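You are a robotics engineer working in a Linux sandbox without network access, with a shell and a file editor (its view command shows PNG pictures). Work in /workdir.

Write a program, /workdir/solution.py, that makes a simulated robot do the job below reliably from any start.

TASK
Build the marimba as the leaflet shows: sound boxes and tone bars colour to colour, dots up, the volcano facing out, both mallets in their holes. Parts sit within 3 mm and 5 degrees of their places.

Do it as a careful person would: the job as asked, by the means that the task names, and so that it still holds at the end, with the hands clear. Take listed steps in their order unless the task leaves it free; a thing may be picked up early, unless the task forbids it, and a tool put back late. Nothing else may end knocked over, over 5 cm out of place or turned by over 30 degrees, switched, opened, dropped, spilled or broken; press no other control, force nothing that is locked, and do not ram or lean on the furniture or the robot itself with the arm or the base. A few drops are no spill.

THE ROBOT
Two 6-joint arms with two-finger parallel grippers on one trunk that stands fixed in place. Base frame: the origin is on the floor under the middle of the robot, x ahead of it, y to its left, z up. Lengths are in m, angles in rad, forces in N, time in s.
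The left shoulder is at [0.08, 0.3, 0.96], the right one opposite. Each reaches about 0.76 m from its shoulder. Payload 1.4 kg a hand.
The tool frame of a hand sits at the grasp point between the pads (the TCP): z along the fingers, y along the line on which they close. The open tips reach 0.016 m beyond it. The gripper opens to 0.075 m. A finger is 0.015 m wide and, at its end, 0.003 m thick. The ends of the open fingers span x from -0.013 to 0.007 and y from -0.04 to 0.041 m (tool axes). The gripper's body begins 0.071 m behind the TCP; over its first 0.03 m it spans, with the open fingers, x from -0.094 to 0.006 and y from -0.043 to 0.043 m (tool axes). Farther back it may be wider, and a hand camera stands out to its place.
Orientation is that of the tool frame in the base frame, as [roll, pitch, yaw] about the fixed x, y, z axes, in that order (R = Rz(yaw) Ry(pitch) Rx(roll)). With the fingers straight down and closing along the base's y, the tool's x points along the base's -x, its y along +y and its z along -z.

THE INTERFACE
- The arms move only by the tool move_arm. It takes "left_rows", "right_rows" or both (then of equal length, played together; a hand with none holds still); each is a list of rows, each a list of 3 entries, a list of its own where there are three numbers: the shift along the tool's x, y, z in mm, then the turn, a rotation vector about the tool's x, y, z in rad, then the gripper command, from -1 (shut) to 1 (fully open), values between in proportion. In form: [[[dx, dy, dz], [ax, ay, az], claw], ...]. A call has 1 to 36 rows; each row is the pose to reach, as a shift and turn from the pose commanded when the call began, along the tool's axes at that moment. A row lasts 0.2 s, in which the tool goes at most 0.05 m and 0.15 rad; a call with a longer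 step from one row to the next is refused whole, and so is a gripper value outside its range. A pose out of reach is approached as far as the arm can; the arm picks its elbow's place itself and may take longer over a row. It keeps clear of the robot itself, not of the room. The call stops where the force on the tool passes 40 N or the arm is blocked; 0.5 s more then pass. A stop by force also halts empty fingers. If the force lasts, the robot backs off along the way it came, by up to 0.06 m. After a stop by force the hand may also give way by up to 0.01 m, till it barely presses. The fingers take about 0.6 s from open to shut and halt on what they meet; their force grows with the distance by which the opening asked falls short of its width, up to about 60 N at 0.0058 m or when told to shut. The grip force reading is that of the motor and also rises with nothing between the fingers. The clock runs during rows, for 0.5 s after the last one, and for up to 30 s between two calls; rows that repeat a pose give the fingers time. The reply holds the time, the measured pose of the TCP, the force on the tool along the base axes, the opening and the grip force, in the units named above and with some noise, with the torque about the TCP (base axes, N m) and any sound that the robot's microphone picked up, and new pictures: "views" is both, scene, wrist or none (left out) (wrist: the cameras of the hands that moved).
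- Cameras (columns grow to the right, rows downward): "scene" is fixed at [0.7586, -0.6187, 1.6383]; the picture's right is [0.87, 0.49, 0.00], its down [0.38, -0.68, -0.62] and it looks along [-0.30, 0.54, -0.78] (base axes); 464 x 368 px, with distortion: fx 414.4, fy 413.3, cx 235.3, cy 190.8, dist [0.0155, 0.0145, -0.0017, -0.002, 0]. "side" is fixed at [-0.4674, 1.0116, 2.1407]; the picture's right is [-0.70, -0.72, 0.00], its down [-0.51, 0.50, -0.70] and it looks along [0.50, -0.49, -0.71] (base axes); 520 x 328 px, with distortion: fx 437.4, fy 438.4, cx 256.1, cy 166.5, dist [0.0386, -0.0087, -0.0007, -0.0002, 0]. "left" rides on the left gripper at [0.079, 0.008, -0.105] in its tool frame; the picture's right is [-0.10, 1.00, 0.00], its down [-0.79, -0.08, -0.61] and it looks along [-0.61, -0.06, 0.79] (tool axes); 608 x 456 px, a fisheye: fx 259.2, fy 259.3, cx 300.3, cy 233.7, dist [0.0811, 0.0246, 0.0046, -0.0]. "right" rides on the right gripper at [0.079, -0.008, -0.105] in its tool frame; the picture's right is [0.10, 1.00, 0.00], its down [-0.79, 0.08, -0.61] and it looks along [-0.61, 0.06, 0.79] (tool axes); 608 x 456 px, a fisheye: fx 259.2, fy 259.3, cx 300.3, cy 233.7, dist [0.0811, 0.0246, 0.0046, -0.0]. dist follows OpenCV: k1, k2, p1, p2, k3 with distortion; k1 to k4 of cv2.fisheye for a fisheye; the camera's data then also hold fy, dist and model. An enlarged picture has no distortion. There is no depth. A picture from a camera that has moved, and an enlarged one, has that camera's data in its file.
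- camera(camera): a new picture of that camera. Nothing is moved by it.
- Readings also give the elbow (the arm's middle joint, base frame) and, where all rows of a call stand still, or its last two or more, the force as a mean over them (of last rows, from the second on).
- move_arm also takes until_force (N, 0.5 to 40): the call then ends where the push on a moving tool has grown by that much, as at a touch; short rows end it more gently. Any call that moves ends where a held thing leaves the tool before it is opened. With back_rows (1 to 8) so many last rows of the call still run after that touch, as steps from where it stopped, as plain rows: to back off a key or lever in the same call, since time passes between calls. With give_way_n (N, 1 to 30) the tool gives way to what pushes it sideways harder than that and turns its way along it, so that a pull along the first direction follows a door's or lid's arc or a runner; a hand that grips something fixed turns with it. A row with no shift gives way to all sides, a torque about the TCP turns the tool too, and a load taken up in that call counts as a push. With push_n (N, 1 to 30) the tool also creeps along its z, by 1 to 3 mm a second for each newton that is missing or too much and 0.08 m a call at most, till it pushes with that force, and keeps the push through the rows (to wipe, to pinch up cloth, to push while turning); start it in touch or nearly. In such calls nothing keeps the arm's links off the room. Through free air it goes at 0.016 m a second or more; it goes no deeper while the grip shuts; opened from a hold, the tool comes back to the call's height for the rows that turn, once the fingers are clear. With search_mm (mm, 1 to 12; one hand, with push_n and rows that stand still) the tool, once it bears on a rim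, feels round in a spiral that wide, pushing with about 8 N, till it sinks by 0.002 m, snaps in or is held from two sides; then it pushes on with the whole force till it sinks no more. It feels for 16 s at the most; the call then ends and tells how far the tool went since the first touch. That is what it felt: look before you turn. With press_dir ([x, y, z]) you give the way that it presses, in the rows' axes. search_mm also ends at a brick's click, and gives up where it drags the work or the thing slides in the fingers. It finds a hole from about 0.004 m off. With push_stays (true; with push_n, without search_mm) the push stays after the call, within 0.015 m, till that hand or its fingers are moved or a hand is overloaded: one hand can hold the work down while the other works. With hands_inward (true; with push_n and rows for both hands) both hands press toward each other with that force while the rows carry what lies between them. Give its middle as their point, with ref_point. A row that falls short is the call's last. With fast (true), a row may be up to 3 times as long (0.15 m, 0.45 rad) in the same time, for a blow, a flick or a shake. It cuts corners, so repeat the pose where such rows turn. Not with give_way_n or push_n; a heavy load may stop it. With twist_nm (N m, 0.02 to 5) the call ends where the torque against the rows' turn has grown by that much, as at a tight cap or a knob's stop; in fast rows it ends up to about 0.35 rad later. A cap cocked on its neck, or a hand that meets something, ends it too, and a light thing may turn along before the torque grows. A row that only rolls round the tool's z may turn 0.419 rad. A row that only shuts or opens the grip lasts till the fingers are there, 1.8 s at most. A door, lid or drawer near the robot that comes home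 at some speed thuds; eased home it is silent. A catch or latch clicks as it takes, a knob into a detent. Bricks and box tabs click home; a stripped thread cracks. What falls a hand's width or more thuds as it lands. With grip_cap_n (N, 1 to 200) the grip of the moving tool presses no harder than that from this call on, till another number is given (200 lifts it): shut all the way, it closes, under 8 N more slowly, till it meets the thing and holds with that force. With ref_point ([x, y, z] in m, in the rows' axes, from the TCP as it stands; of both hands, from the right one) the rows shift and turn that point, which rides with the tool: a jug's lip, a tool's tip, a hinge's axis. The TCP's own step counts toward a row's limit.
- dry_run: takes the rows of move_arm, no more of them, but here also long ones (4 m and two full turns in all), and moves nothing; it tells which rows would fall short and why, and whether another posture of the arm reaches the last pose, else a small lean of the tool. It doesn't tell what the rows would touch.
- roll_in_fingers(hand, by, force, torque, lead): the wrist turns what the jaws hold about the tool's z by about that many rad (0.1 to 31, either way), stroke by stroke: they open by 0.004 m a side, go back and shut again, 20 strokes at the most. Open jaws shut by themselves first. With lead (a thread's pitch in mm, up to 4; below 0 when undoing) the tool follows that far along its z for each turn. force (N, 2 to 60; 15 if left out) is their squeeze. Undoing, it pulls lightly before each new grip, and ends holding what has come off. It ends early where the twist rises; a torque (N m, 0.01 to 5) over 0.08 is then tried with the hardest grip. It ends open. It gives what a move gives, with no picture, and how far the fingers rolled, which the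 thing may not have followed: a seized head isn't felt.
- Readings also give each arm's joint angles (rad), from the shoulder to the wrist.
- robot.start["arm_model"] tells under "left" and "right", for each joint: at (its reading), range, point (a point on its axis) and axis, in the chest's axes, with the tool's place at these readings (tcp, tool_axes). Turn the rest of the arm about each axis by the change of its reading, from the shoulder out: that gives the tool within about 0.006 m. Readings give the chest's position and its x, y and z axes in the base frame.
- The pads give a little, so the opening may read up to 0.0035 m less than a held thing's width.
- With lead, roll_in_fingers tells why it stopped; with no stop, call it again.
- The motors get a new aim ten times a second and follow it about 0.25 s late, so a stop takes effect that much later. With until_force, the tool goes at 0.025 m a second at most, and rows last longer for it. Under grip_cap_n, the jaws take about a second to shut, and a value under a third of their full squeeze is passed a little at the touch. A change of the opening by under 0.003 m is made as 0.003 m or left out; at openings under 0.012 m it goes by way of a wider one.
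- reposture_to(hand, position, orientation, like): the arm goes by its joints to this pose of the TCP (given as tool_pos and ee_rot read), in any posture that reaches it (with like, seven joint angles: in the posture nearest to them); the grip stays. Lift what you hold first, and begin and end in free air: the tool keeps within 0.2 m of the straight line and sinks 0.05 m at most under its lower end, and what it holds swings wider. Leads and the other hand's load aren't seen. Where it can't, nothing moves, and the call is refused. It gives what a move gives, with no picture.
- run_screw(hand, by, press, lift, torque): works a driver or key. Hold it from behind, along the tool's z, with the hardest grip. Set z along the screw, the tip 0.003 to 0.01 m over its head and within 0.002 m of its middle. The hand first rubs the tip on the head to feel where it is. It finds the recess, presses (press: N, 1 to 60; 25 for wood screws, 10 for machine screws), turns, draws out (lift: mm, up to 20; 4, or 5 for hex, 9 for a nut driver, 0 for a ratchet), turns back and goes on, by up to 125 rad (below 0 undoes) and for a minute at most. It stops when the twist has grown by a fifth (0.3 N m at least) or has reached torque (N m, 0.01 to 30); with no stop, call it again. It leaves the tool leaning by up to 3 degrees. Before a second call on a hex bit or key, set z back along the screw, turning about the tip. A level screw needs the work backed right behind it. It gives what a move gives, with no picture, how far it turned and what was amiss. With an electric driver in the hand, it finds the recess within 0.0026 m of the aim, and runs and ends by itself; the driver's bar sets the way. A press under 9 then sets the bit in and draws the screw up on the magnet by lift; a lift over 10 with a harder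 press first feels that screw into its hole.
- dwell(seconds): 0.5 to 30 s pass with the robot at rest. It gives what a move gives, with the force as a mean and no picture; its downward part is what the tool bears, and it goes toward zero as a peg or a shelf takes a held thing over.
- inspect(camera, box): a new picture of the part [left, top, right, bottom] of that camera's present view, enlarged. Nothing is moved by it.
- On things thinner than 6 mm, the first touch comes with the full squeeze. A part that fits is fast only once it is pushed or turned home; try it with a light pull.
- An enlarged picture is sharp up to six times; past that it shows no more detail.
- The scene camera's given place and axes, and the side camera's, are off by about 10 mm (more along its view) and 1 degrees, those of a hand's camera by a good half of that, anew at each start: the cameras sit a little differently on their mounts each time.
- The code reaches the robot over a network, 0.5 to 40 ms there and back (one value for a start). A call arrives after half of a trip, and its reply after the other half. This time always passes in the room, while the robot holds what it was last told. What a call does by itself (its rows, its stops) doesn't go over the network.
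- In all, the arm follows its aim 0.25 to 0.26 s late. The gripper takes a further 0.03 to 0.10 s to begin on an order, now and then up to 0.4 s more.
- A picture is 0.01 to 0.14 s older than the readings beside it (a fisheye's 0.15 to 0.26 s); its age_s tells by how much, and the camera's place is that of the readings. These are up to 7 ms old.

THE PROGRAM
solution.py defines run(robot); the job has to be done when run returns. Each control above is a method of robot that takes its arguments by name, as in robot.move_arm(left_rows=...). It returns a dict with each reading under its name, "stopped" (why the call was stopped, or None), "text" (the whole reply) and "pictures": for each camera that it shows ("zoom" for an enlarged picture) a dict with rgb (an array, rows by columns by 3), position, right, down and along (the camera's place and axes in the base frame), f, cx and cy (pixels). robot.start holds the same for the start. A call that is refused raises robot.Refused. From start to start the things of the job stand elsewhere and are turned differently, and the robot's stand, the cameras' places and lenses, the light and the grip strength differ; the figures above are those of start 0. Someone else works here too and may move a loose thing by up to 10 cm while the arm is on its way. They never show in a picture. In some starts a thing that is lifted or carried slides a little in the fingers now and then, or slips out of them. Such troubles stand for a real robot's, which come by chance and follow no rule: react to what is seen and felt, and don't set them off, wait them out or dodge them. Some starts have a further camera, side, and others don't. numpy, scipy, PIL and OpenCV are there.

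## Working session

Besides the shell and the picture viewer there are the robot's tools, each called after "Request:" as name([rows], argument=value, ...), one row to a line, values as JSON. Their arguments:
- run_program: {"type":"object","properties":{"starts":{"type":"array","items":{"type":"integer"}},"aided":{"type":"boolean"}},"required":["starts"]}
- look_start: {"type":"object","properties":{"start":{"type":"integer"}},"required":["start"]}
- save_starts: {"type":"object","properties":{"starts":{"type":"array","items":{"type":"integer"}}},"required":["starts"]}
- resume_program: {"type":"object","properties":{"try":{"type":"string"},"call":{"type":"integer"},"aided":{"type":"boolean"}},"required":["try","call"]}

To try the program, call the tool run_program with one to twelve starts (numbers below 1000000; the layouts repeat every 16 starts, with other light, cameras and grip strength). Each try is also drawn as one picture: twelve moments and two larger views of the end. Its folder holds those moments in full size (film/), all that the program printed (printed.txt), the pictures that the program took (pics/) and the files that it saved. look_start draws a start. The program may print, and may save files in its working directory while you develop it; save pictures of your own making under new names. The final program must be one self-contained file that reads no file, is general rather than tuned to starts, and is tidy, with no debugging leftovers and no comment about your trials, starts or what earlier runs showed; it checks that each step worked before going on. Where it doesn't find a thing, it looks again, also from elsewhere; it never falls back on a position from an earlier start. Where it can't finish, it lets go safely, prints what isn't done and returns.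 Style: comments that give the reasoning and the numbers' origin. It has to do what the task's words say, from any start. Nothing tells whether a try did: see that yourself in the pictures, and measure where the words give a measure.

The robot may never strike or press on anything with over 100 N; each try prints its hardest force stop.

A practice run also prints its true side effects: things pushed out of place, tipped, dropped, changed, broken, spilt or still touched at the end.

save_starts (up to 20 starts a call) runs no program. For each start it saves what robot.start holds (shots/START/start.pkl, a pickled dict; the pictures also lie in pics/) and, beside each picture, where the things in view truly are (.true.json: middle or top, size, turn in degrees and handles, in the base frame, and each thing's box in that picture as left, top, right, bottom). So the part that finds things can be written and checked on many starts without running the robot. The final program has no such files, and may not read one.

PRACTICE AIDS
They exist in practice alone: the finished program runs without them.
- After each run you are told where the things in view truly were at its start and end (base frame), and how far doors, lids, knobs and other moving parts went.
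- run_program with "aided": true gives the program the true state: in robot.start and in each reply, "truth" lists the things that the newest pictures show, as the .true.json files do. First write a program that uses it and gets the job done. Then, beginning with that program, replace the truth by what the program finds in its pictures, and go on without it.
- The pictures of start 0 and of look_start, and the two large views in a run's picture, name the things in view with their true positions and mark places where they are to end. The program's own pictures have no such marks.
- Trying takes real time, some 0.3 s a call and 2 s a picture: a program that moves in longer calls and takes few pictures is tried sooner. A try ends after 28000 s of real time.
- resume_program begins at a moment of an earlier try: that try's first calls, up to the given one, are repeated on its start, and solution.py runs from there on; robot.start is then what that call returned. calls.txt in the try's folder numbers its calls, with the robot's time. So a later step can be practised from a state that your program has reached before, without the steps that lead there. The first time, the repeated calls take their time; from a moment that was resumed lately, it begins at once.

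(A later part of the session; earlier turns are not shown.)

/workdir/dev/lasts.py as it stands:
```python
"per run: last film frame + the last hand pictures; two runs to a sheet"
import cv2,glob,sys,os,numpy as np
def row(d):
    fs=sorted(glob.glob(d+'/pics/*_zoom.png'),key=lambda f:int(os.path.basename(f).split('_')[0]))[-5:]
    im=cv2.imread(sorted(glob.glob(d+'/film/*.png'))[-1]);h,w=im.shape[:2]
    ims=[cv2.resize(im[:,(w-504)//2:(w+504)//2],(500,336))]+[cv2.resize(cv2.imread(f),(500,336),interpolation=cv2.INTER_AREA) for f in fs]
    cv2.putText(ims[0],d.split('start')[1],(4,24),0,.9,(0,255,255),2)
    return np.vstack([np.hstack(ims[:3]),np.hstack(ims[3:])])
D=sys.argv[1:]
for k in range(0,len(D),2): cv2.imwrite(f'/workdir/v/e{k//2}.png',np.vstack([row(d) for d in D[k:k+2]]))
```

Request:
run_program(starts=[118,119,120,121,122,123,124,125,126,127])

```text
start 118: the program ran to its end; ended at 2065 s after 1295 calls; force stops 0; side effects: none; picture: runs/026_start118/film.png
truly, at the start (base frame, m): marimba frame middle [0.518, -0.041, 0.82], turned -90.0 degrees; red sound box middle [0.325, -0.115, 0.808], turned -90.0 degrees; red dotted tone bar middle [0.525, 0.356, 0.746], turned 21.0 degrees; orange sound box middle [0.325, 0.035, 0.804], turned -90.0 degrees; orange dotted tone bar middle [0.425, -0.403, 0.746], turned 3.0 degrees; yellow sound box middle [0.399, -0.189, 0.754], turned -96.0 degrees; yellow dotted tone bar middle [0.31, 0.381, 0.746], turned 0.0 degrees; green sound box middle [0.325, 0.135, 0.797], turned -90.0 degrees; green dotted tone bar middle [0.362, -0.418, 0.746], turned -3.0 degrees; teal sound box middle [0.679, -0.107, 0.754], turned 149.0 degrees; teal dotted tone bar middle [0.433, 0.364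, 0.746], turned 6.0 degrees; blue sound box middle [0.391, 0.026, 0.754], turned -85.0 degrees; blue dotted tone bar middle [0.571, -0.508, 0.746], turned -161.0 degrees; purple sound box middle [0.254, 0.137, 0.754], turned -101.0 degrees; purple dotted tone bar middle [0.288, -0.379, 0.746], turned -9.0 degrees; pink sound box middle [0.325, -0.065, 0.783], turned -90.0 degrees
truly, at the end (base frame, m): marimba frame middle [0.543, -0.14, 0.82], turned -91.0 degrees; red sound box middle [0.548, 0.032, 0.818], turned -90.0 degrees; red dotted tone bar middle [0.547, 0.033, 0.89], turned 89.0 degrees; orange sound box middle [0.547, -0.013, 0.821], turned -91.0 degrees; orange dotted tone bar middle [0.546, -0.013, 0.89], turned 89.0 degrees; yellow sound box middle [0.546, -0.06, 0.825], turned -91.0 degrees; yellow dotted tone bar middle [0.545, -0.059, 0.89], turned -91.0 degrees; green sound box middle [0.546, -0.105, 0.828], turned -91.0 degrees; green dotted tone bar middle [0.545, -0.105, 0.89], turned 89.0 degrees; teal sound box middle [0.545, -0.151, 0.832], turned 89.0 degrees; teal dotted tone bar middle [0.544, -0.151, 0.89], turned 89.0 degrees; blue sound box middle [0.544, -0.197, 0.835], turned -91.0 degrees; blue dotted tone bar middle [0.543, -0.197, 0.89], turned -91.0 degrees; purple sound box middle [0.543, -0.243, 0.839], turned 89.0 degrees; purple dotted tone bar middle [0.543, -0.243, 0.89], turned -91.0 degrees; pink sound box middle [0.543, -0.289, 0.842], turned -91.0 degrees
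Setback: a finger has landed on or beside the yellow box.
Setback: the stand hardly moved.
The marimba is built.

start 119: the program ran to its end; ended at 1320 s after 819 calls; force stops 0; side effects: none; picture: runs/026_start119/film.png
truly, at the start (base frame, m): marimba frame middle [0.418, 0.009, 0.82], turned -90.0 degrees; red sound box middle [0.339, -0.261, 0.754], turned -48.0 degrees; red dotted tone bar middle [0.408, 0.37, 0.746], turned -1.0 degrees; orange sound box middle [0.216, 0.071, 0.804], turned -90.0 degrees; orange dotted tone bar middle [0.391, -0.477, 0.746], turned 29.0 degrees; yellow sound box middle [0.304, -0.096, 0.768], turned -76.0 degrees; yellow dotted tone bar middle [0.255, 0.413, 0.746], turned 1.0 degrees; green sound box middle [0.29, 0.241, 0.754], turned -90.0 degrees; green dotted tone bar middle [0.286, -0.344, 0.746], turned 14.0 degrees; teal sound box middle [0.287, -0.014, 0.754], turned -59.0 degrees; teal dotted tone bar middle [0.672, 0.114, 0.746], turned -4.0 degrees; blue sound box middle [0.216, -0.129, 0.79], turned -90.0 degrees; blue dotted tone bar middle [0.478, -0.3, 0.746], turned -125.0 degrees; purple sound box middle [0.334, 0.325, 0.754], turned -38.0 degrees; purple dotted tone bar middle [0.199, -0.358, 0.746], turned 14.0 degrees; pink sound box middle [0.216, -0.029, 0.783], turned -90.0 degrees
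truly, at the end (base frame, m): marimba frame middle [0.418, 0.009, 0.82], turned -90.0 degrees; red sound box middle [0.42, 0.181, 0.818], turned 88.0 degrees; red dotted tone bar middle [0.419, 0.18, 0.89], turned 90.0 degrees; orange sound box middle [0.42, 0.135, 0.821], turned -90.0 degrees; orange dotted tone bar middle [0.42, 0.134, 0.89], turned 90.0 degrees; yellow sound box middle [0.419, 0.089, 0.825], turned -90.0 degrees; yellow dotted tone bar middle [0.419, 0.089, 0.89], turned -90.0 degrees; green sound box middle [0.42, 0.042, 0.828], turned -90.0 degrees; green dotted tone bar middle [0.419, 0.042, 0.89], turned 90.0 degrees; teal sound box middle [0.42, -0.003, 0.832], turned -90.0 degrees; teal dotted tone bar middle [0.419, -0.003, 0.89], turned 90.0 degrees; blue sound box middle [0.42, -0.049, 0.835], turned -91.0 degrees; blue dotted tone bar middle [0.42, -0.05, 0.89], turned -90.0 degrees; purple sound box middle [0.42, -0.095, 0.839], turned 90.0 degrees; purple dotted tone bar middle [0.419, -0.094, 0.89], turned 90.0 degrees; pink sound box middle [0.42, -0.141, 0.842], turned -90.0 degrees
The marimba is built.

start 120: the program ran to its end; ended at 1288 s after 880 calls; force stops 0; side effects: none; picture: runs/026_start120/film.png
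truly, at the start (base frame, m): marimba frame middle [0.468, 0.059, 0.82], turned -90.0 degrees; red sound box middle [0.222, -0.228, 0.754], turned -29.0 degrees; red dotted tone bar middle [0.438, 0.443, 0.746], turned 8.0 degrees; orange sound box middle [0.339, 0.289, 0.754], turned -90.0 degrees; orange dotted tone bar middle [0.376, -0.333, 0.746], turned 5.0 degrees; yellow sound box middle [0.275, -0.115, 0.801], turned -90.0 degrees; yellow dotted tone bar middle [0.207, 0.319, 0.746], turned 1.0 degrees; green sound box middle [0.346, 0.175, 0.754], turned -96.0 degrees; green dotted tone bar middle [0.321, -0.31, 0.746], turned 0.0 degrees; teal sound box middle [0.275, 0.085, 0.794], turned -90.0 degrees; teal dotted tone bar middle [0.309, 0.497, 0.746], turned 67.0 degrees; blue sound box middle [0.337, -0.177, 0.754], turned -109.0 degrees; blue dotted tone bar middle [0.528, -0.352, 0.746], turned -46.0 degrees; purple sound box middle [0.638, 0.15, 0.754], turned -81.0 degrees; purple dotted tone bar middle [0.259, -0.368, 0.746], turned -172.0 degrees; pink sound box middle [0.275, 0.035, 0.783], turned -90.0 degrees
truly, at the end (base frame, m): marimba frame middle [0.468, 0.059, 0.82], turned -90.0 degrees; red sound box middle [0.471, 0.231, 0.818], turned 90.0 degrees; red dotted tone bar middle [0.469, 0.231, 0.89], turned 90.0 degrees; orange sound box middle [0.469, 0.185, 0.821], turned -90.0 degrees; orange dotted tone bar middle [0.47, 0.186, 0.89], turned 90.0 degrees; yellow sound box middle [0.47, 0.14, 0.825], turned -90.0 degrees; yellow dotted tone bar middle [0.469, 0.139, 0.89], turned -90.0 degrees; green sound box middle [0.47, 0.094, 0.828], turned -90.0 degrees; green dotted tone bar middle [0.47, 0.092, 0.89], turned -90.0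 degrees; teal sound box middle [0.47, 0.047, 0.832], turned -90.0 degrees; teal dotted tone bar middle [0.469, 0.048, 0.89], turned 90.0 degrees; blue sound box middle [0.47, 0.002, 0.835], turned 90.0 degrees; blue dotted tone bar middle [0.469, 0.001, 0.89], turned -90.0 degrees; purple sound box middle [0.47, -0.045, 0.839], turned -90.0 degrees; purple dotted tone bar middle [0.47, -0.044, 0.89], turned -90.0 degrees; pink sound box middle [0.471, -0.091, 0.842], turned -90.0 degrees
Setback: the fingers don't get round the purple box.
The marimba is built.

start 121: the program ran to its end; ended at 1671 s after 1054 calls; force stops 0; side effects: none; picture: runs/026_start121/film.png
truly, at the start (base frame, m): marimba frame middle [0.518, -0.041, 0.82], turned -90.0 degrees; red sound box middle [0.403, -0.202, 0.754], turned 82.0 degrees; red dotted tone bar middle [0.487, 0.316, 0.746], turned 0.0 degrees; orange sound box middle [0.245, -0.026, 0.754], turned -86.0 degrees; orange dotted tone bar middle [0.427, -0.386, 0.746], turned -4.0 degrees; yellow sound box middle [0.539, -0.494, 0.754], turned -95.0 degrees; yellow dotted tone bar middle [0.289, 0.332, 0.746], turned -5.0 degrees; green sound box middle [0.263, -0.182, 0.754], turned 88.0 degrees; green dotted tone bar middle [0.358, -0.381, 0.746], turned 3.0 degrees; teal sound box middle [0.412, 0.011, 0.754], turned 135.0 degrees; teal dotted tone bar middle [0.435, 0.35, 0.746], turned -3.0 degrees; blue sound box middle [0.642, -0.128, 0.754], turned -61.0 degrees; blue dotted tone bar middle [0.572, -0.345, 0.746], turned -51.0 degrees; purple sound box middle [0.266, 0.193, 0.754], turned 100.0 degrees; purple dotted tone bar middle [0.299, -0.376, 0.746], turned -3.0 degrees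; pink sound box middle [0.386, 0.163, 0.754], turned 82.0 degrees
truly, at the end (base frame, m): marimba frame middle [0.508, -0.022, 0.82], turned -104.0 degrees; red sound box middle [0.552, 0.144, 0.818], turned -104.0 degrees; red dotted tone bar middle [0.552, 0.145, 0.89], turned 75.0 degrees; orange sound box middle [0.541, 0.099, 0.821], turned -104.0 degrees; orange dotted tone bar middle [0.541, 0.101, 0.89], turned 76.0 degrees; yellow sound box middle [0.529, 0.054, 0.825], turned 76.0 degrees; yellow dotted tone bar middle [0.529, 0.055, 0.89], turned -105.0 degrees; green sound box middle [0.518, 0.01, 0.828], turned 76.0 degrees; green dotted tone bar middle [0.518, 0.012, 0.89], turned 76.0 degrees; teal sound box middle [0.507, -0.035, 0.832], turned -104.0 degrees; teal dotted tone bar middle [0.507, -0.034, 0.89], turned -104.0 degrees; blue sound box middle [0.496, -0.079, 0.835], turned 76.0 degrees; blue dotted tone bar middle [0.495, -0.08, 0.89], turned -104.0 degrees; purple sound box middle [0.485, -0.123, 0.839], turned -104.0 degrees; purple dotted tone bar middle [0.484, -0.124, 0.89], turned -104.0 degrees; pink sound box middle [0.473, -0.167, 0.842], turned -104.0 degrees
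Setback: a finger has landed on or beside the pink box.
Setback: a finger has landed on or beside the pink box.
The marimba is built.

start 122: the program ran to its end; ended at 1374 s after 921 calls; force stops 0; side effects: none; picture: runs/026_start122/film.png
truly, at the start (base frame, m): marimba frame middle [0.536, 0.009, 0.82], turned -90.0 degrees; red sound box middle [0.379, 0.189, 0.773], turned 173.0 degrees; red dotted tone bar middle [0.537, 0.414, 0.746], turned 1.0 degrees; orange sound box middle [0.325, 0.085, 0.804], turned -90.0 degrees; orange dotted tone bar middle [0.461, -0.338, 0.746], turned 159.0 degrees; yellow sound box middle [0.397, -0.029, 0.754], turned 77.0 degrees; yellow dotted tone bar middle [0.292, 0.409, 0.746], turned 1.0 degrees; green sound box middle [0.391, 0.291, 0.754], turned -61.0 degrees; green dotted tone bar middle [0.373, -0.336, 0.746], turned 4.0 degrees; teal sound box middle [0.248, 0.049, 0.754], turned 87.0 degrees; teal dotted tone bar middle [0.485, 0.362, 0.746], turned 176.0 degrees; blue sound box middle [0.254, -0.137, 0.754], turned -107.0 degrees; blue dotted tone bar middle [0.597, -0.323, 0.746], turned 171.0 degrees; purple sound box middle [0.266, 0.218, 0.754], turned -91.0 degrees; purple dotted tone bar middle [0.301, -0.411, 0.746], turned 162.0 degrees; pink sound box middle [0.389, -0.101, 0.767], turned 17.0 degrees
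truly, at the end (base frame, m): marimba frame middle [0.536, 0.009, 0.82], turned -90.0 degrees; red sound box middle [0.539, 0.181, 0.818], turned 89.0 degrees; red dotted tone bar middle [0.538, 0.181, 0.89], turned 90.0 degrees; orange sound box middle [0.539, 0.135, 0.821], turned -90.0 degrees; orange dotted tone bar middle [0.538, 0.136, 0.89], turned -90.0 degrees; yellow sound box middle [0.538, 0.089, 0.825], turned 90.0 degrees; yellow dotted tone bar middle [0.538, 0.09, 0.89], turned -90.0 degrees; green sound box middle [0.539, 0.043, 0.828], turned 90.0 degrees; green dotted tone bar middle [0.539, 0.043, 0.89], turned 90.0 degrees; teal sound box middle [0.538, -0.003, 0.832], turned -90.0 degrees; teal dotted tone bar middle [0.537, -0.002, 0.89], turned -90.0 degrees; blue sound box middle [0.538, -0.048, 0.835], turned -91.0 degrees; blue dotted tone bar middle [0.539, -0.05, 0.89], turned 90.0 degrees; purple sound box middle [0.537, -0.094, 0.839], turned -90.0 degrees; purple dotted tone bar middle [0.538, -0.095, 0.89], turned 90.0 degrees; pink sound box middle [0.537, -0.14, 0.842], turned 90.0 degrees
Setback: the fingers don't get round the panel.
The marimba is built.

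start 123: the program ran to its end; ended at 1731 s after 1150 calls; force stops 0; side effects: none; picture: runs/026_start123/film.png
truly, at the start (base frame, m): marimba frame middle [0.594, 0.041, 0.82], turned -93.0 degrees; red sound box middle [0.313, 0.112, 0.754], turned -91.0 degrees; red dotted tone bar middle [0.575, 0.427, 0.746], turned 19.0 degrees; orange sound box middle [0.448, 0.162, 0.773], turned 179.0 degrees; orange dotted tone bar middle [0.558, -0.436, 0.746], turned -37.0 degrees; yellow sound box middle [0.347, -0.215, 0.754], turned 6.0 degrees; yellow dotted tone bar middle [0.371, 0.489, 0.746], turned -3.0 degrees; green sound box middle [0.446, 0.225, 0.754], turned 75.0 degrees; green dotted tone bar middle [0.437, -0.321, 0.746], turned -10.0 degrees; teal sound box middle [0.435, -0.165, 0.754], turned -75.0 degrees; teal dotted tone bar middle [0.495, 0.435, 0.746], turned 3.0 degrees; blue sound box middle [0.447, -0.064, 0.764], turned 74.0 degrees; blue dotted tone bar middle [0.606, -0.281, 0.746], turned 129.0 degrees; purple sound box middle [0.376, 0.185, 0.787], turned -90.0 degrees; purple dotted tone bar middle [0.348, -0.384, 0.746], turned -159.0 degrees; pink sound box middle [0.441, 0.016, 0.754], turned -98.0 degrees
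truly, at the end (base frame, m): marimba frame middle [0.594, 0.041, 0.82], turned -93.0 degrees; red sound box middle [0.604, 0.212, 0.818], turned -93.0 degrees; red dotted tone bar middle [0.604, 0.213, 0.89], turned 87.0 degrees; orange sound box middle [0.602, 0.166, 0.821], turned 87.0 degrees; orange dotted tone bar middle [0.601, 0.167, 0.89], turned 88.0 degrees; yellow sound box middle [0.6, 0.121, 0.825], turned 87.0 degrees; yellow dotted tone bar middle [0.599, 0.121, 0.89], turned -93.0 degrees; green sound box middle [0.598, 0.075, 0.828], turned 88.0 degrees; green dotted tone bar middle [0.597, 0.075, 0.89], turned 87.0 degrees; teal sound box middle [0.596, 0.029, 0.832], turned 87.0 degrees; teal dotted tone bar middle [0.595, 0.029, 0.89], turned -93.0 degrees; blue sound box middle [0.593, -0.017, 0.835], turned 87.0 degrees; blue dotted tone bar middle [0.592, -0.017, 0.89], turned 87.0 degrees; purple sound box middle [0.591, -0.063, 0.839], turned -93.0 degrees; purple dotted tone bar middle [0.591, -0.063, 0.89], turned 87.0 degrees; pink sound box middle [0.59, -0.11, 0.842], turned 88.0 degrees
Setback: the stand hardly moved.
Setback: the fingers don't get round the purple bar.
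Setback: from close by the purple bar lies otherwise.
Setback: the purple bar won't go in.
The marimba is built.

start 124: the program ran to its end; ended at 1451 s after 942 calls; force stops 0; side effects: none; picture: runs/026_start124/film.png
truly, at the start (base frame, m): marimba frame middle [0.518, -0.041, 0.82], turned -90.0 degrees; red sound box middle [0.268, -0.134, 0.754], turned 106.0 degrees; red dotted tone bar middle [0.476, 0.323, 0.746], turned 175.0 degrees; orange sound box middle [0.681, 0.11, 0.754], turned 22.0 degrees; orange dotted tone bar middle [0.43, -0.393, 0.746], turned -1.0 degrees; yellow sound box middle [0.571, -0.341, 0.754], turned -53.0 degrees; yellow dotted tone bar middle [0.287, 0.297, 0.746], turned 6.0 degrees; green sound box middle [0.27, 0.115, 0.754], turned -104.0 degrees; green dotted tone bar middle [0.365, -0.402, 0.746], turned -5.0 degrees; teal sound box middle [0.258, -0.284, 0.754], turned -85.0 degrees; teal dotted tone bar middle [0.418, 0.394, 0.746], turned 179.0 degrees; blue sound box middle [0.507, -0.363, 0.754], turned 152.0 degrees; blue dotted tone bar middle [0.587, -0.5, 0.746], turned -168.0 degrees; purple sound box middle [0.382, 0.214, 0.754], turned -31.0 degrees; purple dotted tone bar middle [0.293, -0.444, 0.746], turned 11.0 degrees; pink sound box middle [0.337, -0.075, 0.783], turned -93.0 degrees
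truly, at the end (base frame, m): marimba frame middle [0.518, -0.041, 0.82], turned -90.0 degrees; red sound box middle [0.521, 0.131, 0.818], turned -91.0 degrees; red dotted tone bar middle [0.52, 0.132, 0.89], turned -90.0 degrees; orange sound box middle [0.52, 0.086, 0.821], turned 90.0 degrees; orange dotted tone bar middle [0.519, 0.086, 0.89], turned 90.0 degrees; yellow sound box middle [0.519, 0.039, 0.825], turned 90.0 degrees; yellow dotted tone bar middle [0.519, 0.038, 0.89], turned 89.0 degrees; green sound box middle [0.52, -0.008, 0.828], turned 90.0 degrees; green dotted tone bar middle [0.521, -0.007, 0.89], turned 90.0 degrees; teal sound box middle [0.52, -0.053, 0.832], turned -90.0 degrees; teal dotted tone bar middle [0.52, -0.053, 0.89], turned 90.0 degrees; blue sound box middle [0.52, -0.099, 0.835], turned 90.0 degrees; blue dotted tone bar middle [0.52, -0.099, 0.89], turned -89.0 degrees; purple sound box middle [0.52, -0.146, 0.839], turned -90.0 degrees; purple dotted tone bar middle [0.52, -0.146, 0.89], turned 90.0 degrees; pink sound box middle [0.521, -0.191, 0.842], turned -90.0 degrees
The marimba is built.

start 125: the program ran to its end; ended at 2069 s after 1026 calls; force stops 0; side effects: none; picture: runs/026_start125/film.png
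truly, at the start (base frame, m): marimba frame middle [0.618, 0.009, 0.82], turned -90.0 degrees; red sound box middle [0.425, -0.065, 0.808], turned -90.0 degrees; red dotted tone bar middle [0.621, 0.376, 0.746], turned -4.0 degrees; orange sound box middle [0.364, -0.047, 0.758], turned 7.0 degrees; orange dotted tone bar middle [0.537, -0.408, 0.746], turned 0.0 degrees; yellow sound box middle [0.425, -0.165, 0.801], turned -90.0 degrees; yellow dotted tone bar middle [0.399, 0.409, 0.746], turned -178.0 degrees; green sound box middle [0.542, 0.3, 0.754], turned -127.0 degrees; green dotted tone bar middle [0.472, -0.392, 0.746], turned 8.0 degrees; teal sound box middle [0.482, -0.235, 0.758], turned 168.0 degrees; teal dotted tone bar middle [0.56, 0.457, 0.746], turned -172.0 degrees; blue sound box middle [0.487, 0.004, 0.754], turned 90.0 degrees; blue dotted tone bar middle [0.661, -0.456, 0.746], turned -162.0 degrees; purple sound box middle [0.776, 0.086, 0.754], turned -89.0 degrees; purple dotted tone bar middle [0.39, -0.355, 0.746], turned 170.0 degrees; pink sound box middle [0.499, -0.095, 0.754], turned -51.0 degrees
truly, at the end (base frame, m): marimba frame middle [0.618, -0.213, 0.82], turned -87.0 degrees; red sound box middle [0.613, -0.04, 0.818], turned -87.0 degrees; red dotted tone bar middle [0.621, 0.376, 0.746], turned -4.0 degrees; orange sound box middle [0.615, -0.086, 0.821], turned 93.0 degrees; orange dotted tone bar middle [0.537, -0.408, 0.746], turned 0.0 degrees; yellow sound box middle [0.617, -0.132, 0.825], turned -87.0 degrees; yellow dotted tone bar middle [0.399, 0.409, 0.746], turned -178.0 degrees; green sound box middle [0.619, -0.178, 0.828], turned 93.0 degrees; green dotted tone bar middle [0.446, -0.44, 0.746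], turned 10.0 degrees; teal sound box middle [0.621, -0.224, 0.832], turned 93.0 degrees; teal dotted tone bar middle [0.56, 0.457, 0.746], turned -172.0 degrees; blue sound box middle [0.623, -0.27, 0.835], turned 93.0 degrees; blue dotted tone bar middle [0.665, -0.516, 0.746], turned -158.0 degrees; purple sound box middle [0.625, -0.316, 0.839], turned -87.0 degrees; purple dotted tone bar middle [0.39, -0.355, 0.746], turned 170.0 degrees; pink sound box middle [0.628, -0.362, 0.842], turned 93.0 degrees
Setback: from close by there is no room for that grasp on the blue box.
Setback: the second mallet isn't where it should be.
Setback: the panel is another way round.
Setback: the panel hardly moved.
Setback: the panel can't be reached.
Setback: the panel can't be reached.
Setback: the panel can't be reached.
Setback: the panel can't be reached.
Setback: the panel can't be reached.
Setback: the panel can't be reached.
Setback: the panel can't be reached.
Setback: the panel can't be reached.
Setback: the panel can't be reached.
Setback: the panel can't be reached.
Setback: the panel can't be reached.
Setback: the panel can't be reached.
Not fitted: panel, red bar, orange bar, yellow bar, green bar, teal bar, blue bar, purple bar, pink bar, first mallet, second mallet.

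start 126: the program ran to its end; ended at 1736 s after 1048 calls; force stops 0; side effects: none; picture: runs/026_start126/film.png
truly, at the start (base frame, m): marimba frame middle [0.468, 0.009, 0.82], turned -90.0 degrees; red sound box middle [0.275, -0.065, 0.808], turned -90.0 degrees; red dotted tone bar middle [0.448, 0.385, 0.746], turned 177.0 degrees; orange sound box middle [0.219, 0.182, 0.759], turned -4.0 degrees; orange dotted tone bar middle [0.38, -0.406, 0.746], turned -7.0 degrees; yellow sound box middle [0.337, 0.076, 0.768], turned 103.0 degrees; yellow dotted tone bar middle [0.32, 0.455, 0.746], turned -8.0 degrees; green sound box middle [0.345, -0.085, 0.754], turned -91.0 degrees; green dotted tone bar middle [0.316, -0.381, 0.746], turned 3.0 degrees; teal sound box middle [0.214, 0.042, 0.754], turned -99.0 degrees; teal dotted tone bar middle [0.38, 0.382, 0.746], turned -1.0 degrees; blue sound box middle [0.275, -0.115, 0.79], turned -90.0 degrees; blue dotted tone bar middle [0.523, -0.327, 0.746], turned 19.0 degrees; purple sound box middle [0.345, 0.232, 0.765], turned -11.0 degrees; purple dotted tone bar middle [0.237, -0.38, 0.746], turned -154.0 degrees; pink sound box middle [0.339, 0.026, 0.754], turned -69.0 degrees
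truly, at the end (base frame, m): marimba frame middle [0.526, 0.004, 0.82], turned -83.0 degrees; red sound box middle [0.507, 0.175, 0.818], turned -83.0 degrees; red dotted tone bar middle [0.507, 0.176, 0.89], turned -83.0 degrees; orange sound box middle [0.513, 0.13, 0.821], turned -83.0 degrees; orange dotted tone bar middle [0.512, 0.129, 0.89], turned -83.0 degrees; yellow sound box middle [0.518, 0.084, 0.825], turned -83.0 degrees; yellow dotted tone bar middle [0.518, 0.085, 0.89], turned -83.0 degrees; green sound box middle [0.523, 0.038, 0.828], turned -83.0 degrees; green dotted tone bar middle [0.523, 0.039, 0.89], turned 97.0 degrees; teal sound box middle [0.529, -0.008, 0.832], turned -83.0 degrees; teal dotted tone bar middle [0.529, -0.007, 0.89], turned -83.0 degrees; blue sound box middle [0.535, -0.053, 0.835], turned -83.0 degrees; blue dotted tone bar middle [0.534, -0.053, 0.89], turned 97.0 degrees; purple sound box middle [0.54, -0.099, 0.839], turned -83.0 degrees; purple dotted tone bar middle [0.54, -0.099, 0.89], turned -83.0 degrees; pink sound box middle [0.547, -0.144, 0.842], turned -83.0 degrees
Setback: the green box can't be put in as it lies in the hand.
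Setback: from close by there is no room for that grasp on the orange box.
The marimba is built.

start 127: the program ran to its end; ended at 1723 s after 979 calls; force stops 0; side effects: none; picture: runs/026_start127/film.png
truly, at the start (base frame, m): marimba frame middle [0.468, 0.059, 0.82], turned -90.0 degrees; red sound box middle [0.275, -0.015, 0.808], turned -90.0 degrees; red dotted tone bar middle [0.479, 0.456, 0.746], turned 24.0 degrees; orange sound box middle [0.341, 0.289, 0.754], turned 84.0 degrees; orange dotted tone bar middle [0.523, -0.407, 0.746], turned -72.0 degrees; yellow sound box middle [0.353, -0.236, 0.754], turned -70.0 degrees; yellow dotted tone bar middle [0.322, 0.472, 0.746], turned -179.0 degrees; green sound box middle [0.213, 0.134, 0.754], turned 88.0 degrees; green dotted tone bar middle [0.287, -0.316, 0.746], turned 4.0 degrees; teal sound box middle [0.338, -0.022, 0.754], turned 66.0 degrees; teal dotted tone bar middle [0.371, 0.46, 0.746], turned 0.0 degrees; blue sound box middle [0.202, -0.166, 0.754], turned -79.0 degrees; blue dotted tone bar middle [0.538, -0.288, 0.746], turned -89.0 degrees; purple sound box middle [0.277, 0.329, 0.754], turned 139.0 degrees; purple dotted tone bar middle [0.219, -0.304, 0.746], turned -172.0 degrees; pink sound box middle [0.216, 0.064, 0.775], turned -83.0 degrees
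truly, at the end (base frame, m): marimba frame middle [0.468, 0.059, 0.82], turned -90.0 degrees; red sound box middle [0.47, 0.231, 0.818], turned 90.0 degrees; red dotted tone bar middle [0.47, 0.231, 0.89], turned 90.0 degrees; orange sound box middle [0.47, 0.185, 0.821], turned -89.0 degrees; orange dotted tone bar middle [0.469, 0.186, 0.89], turned 90.0 degrees; yellow sound box middle [0.47, 0.139, 0.825], turned -90.0 degrees; yellow dotted tone bar middle [0.47, 0.139, 0.89], turned 90.0 degrees; green sound box middle [0.47, 0.093, 0.828], turned 90.0 degrees; green dotted tone bar middle [0.47, 0.092, 0.89], turned 90.0 degrees; teal sound box middle [0.47, 0.047, 0.832], turned 90.0 degrees; teal dotted tone bar middle [0.47, 0.047, 0.89], turned -90.0 degrees; blue sound box middle [0.47, 0.001, 0.835], turned 90.0 degrees; blue dotted tone bar middle [0.47, 0.0, 0.89], turned -90.0 degrees; purple sound box middle [0.47, -0.045, 0.839], turned -90.0 degrees; purple dotted tone bar middle [0.47, -0.046, 0.89], turned -91.0 degrees; pink sound box middle [0.47, -0.091, 0.842], turned -90.0 degrees
Setback: from close by there is no room for that grasp on the purple box.
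Setback: the stand hardly moved.
Setback: the stand isn't where it should be.
Setback: from close by there is no room for that grasp on the panel.
Setback: the green bar can't be put in as it lies in the hand.
Setback: the left arm was stopped: out of reach.
The marimba is built.
```

```bash
cd /workdir
export OMP_NUM_THREADS=1; python dev/lasts.py $(for s in 118 119 120 121 122 123 124 125 126 127; do echo runs/026_start$s; done); ls -la v/e*.png; cat dev/meas24.py | head -40
```

```text
-rw-r--r-- 1 agent agent 2739528 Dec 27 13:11 v/e0.png
-rw-r--r-- 1 agent agent 2671026 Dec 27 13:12 v/e1.png
-rw-r--r-- 1 agent agent 2715638 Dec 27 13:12 v/e2.png
-rw-r--r-- 1 agent agent 2775222 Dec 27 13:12 v/e3.png
-rw-r--r-- 1 agent agent 2833680 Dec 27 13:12 v/e4.png
import numpy as np
# frame x y yaw; then box,bar,box,bar... x y yaw (mm, deg) as reported; all heights reported were 818..842 (boxes) and 890 (bars)
R={98:"580 -13 140 710 -124 141 710 -124 140 675 -94 -39 674 -96 139 639 -65 140 638 -66 -40 604 -35 -40 604 -36 140 569 -6 -40 569 -7 -39 533 23 -39 533 23 -40 498 52 -39 497 52 140 463 81 -40",
99:"520 101 -90 521 273 91 520 273 90 521 228 90 522 228 90 521 182 -90 521 182 -90 522 136 -90 521 136 91 522 90 90 521 89 -89 523 44 -89 522 44 -89 523 -3 -89 522 -3 -90 523 -49 -90",
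100:"568 59 -90 570 231 -89 569 230 -90 570 185 -88 569 185 -90 570 139 90 569 139 -90 569 93 90 570 93 90 570 47 -90 569 48 90 569 1 90 571 0 -90 570 -46 90 570 -46 -90 570 -92 -90",
101:"475 71 -94 489 243 86 488 242 86 485 197 86 485 198 86 483 151 86 482 150 -94 480 104 86 480 104 -94 477 60 86 475 60 -94 473 14 -94 472 13 -94 470 -33 -94 471 -33 -94 467 -78 -94",
102:"578 -25 -110 640 135 -110 640 136 70 624 92 -110 624 93 70 609 50 -110 608 49 -110 592 6 -110 592 6 -110 576 -37 70 576 -37 -110 561 -80 -110 559 -80 -110 544 -123 70 543 -124 -110 528 -166 -110",
103:"416 9 -90 419 181 90 419 182 90 419 135 -91 419 134 90 418 89 -90 418 90 -90 419 43 -90 417 42 90 418 -2 -91 418 -2 90 418 -49 -90 418 -50 -90 418 -94 89 417 -95 90 418 -140 -91",
104:"481 -45 -91 488 128 89 487 128 -91 487 82 -91 485 80 89 486 36 -91 484 35 -90 485 -10 89 484 -11 -91 484 -56 -91 482 -56 88 483 -102 89 481 -103 -91 482 -149 89 481 -148 -92 480 -194 -91",
105:"496 -38 -108 551 125 -108 550 125 72 537 81 72 536 82 72 523 38 -108 522 38 -108 508 -7 -108 508 -7 -108 494 -50 -108 493 -49 -108 480 -94 -108 478 -94 -108 467 -137 72 465 -138 -108 452 -182 -108",
106:"536 9 -90 539 181 90 538 181 -90 538 135 -90 539 135 -90 539 89 -90 538 89 -90 539 44 -90 538 44 90 539 -2 -91 538 -3 -90 538 -49 -91 538 -49 90 538 -94 90 538 -94 90 538 -140 90",
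107:"594 41 -93 604 212 -93 604 212 -92 602 166 87 601 166 87 599 120 88 599 121 -92 598 75 87 597 75 88 596 29 87 595 28 88 594 -17 -93 594 -17 87 592 -63 -93 591 -64 -93 590 -109 -93"}
for s,t in R.items():
    a=np.array(t.split(),float).reshape(-1,3);f,p=a[0],a[1:];own=np.c_[(np.arange(15)//2-3.5)*46-11.25,np.full(15,2.45)]
    def off(y): c,n=np.cos(np.radians(y)),np.sin(np.radians(y));return np.linalg.norm(own@[[c,n],[-n,c]]+f[:2]-p[:,:2],axis=1)
    print(s,'worst mm: at the rounded turn %.1f, turn refined within its rounding %.1f; worst deg %.0f'%(off(f[2]).max(),min((off(f[2]+d) for d in np.linspace(-.5,.5,21)),key=lambda e:(e**2).sum()).max(),np.abs((p[:,2]-f[2]+90)%180-90).max()))
```

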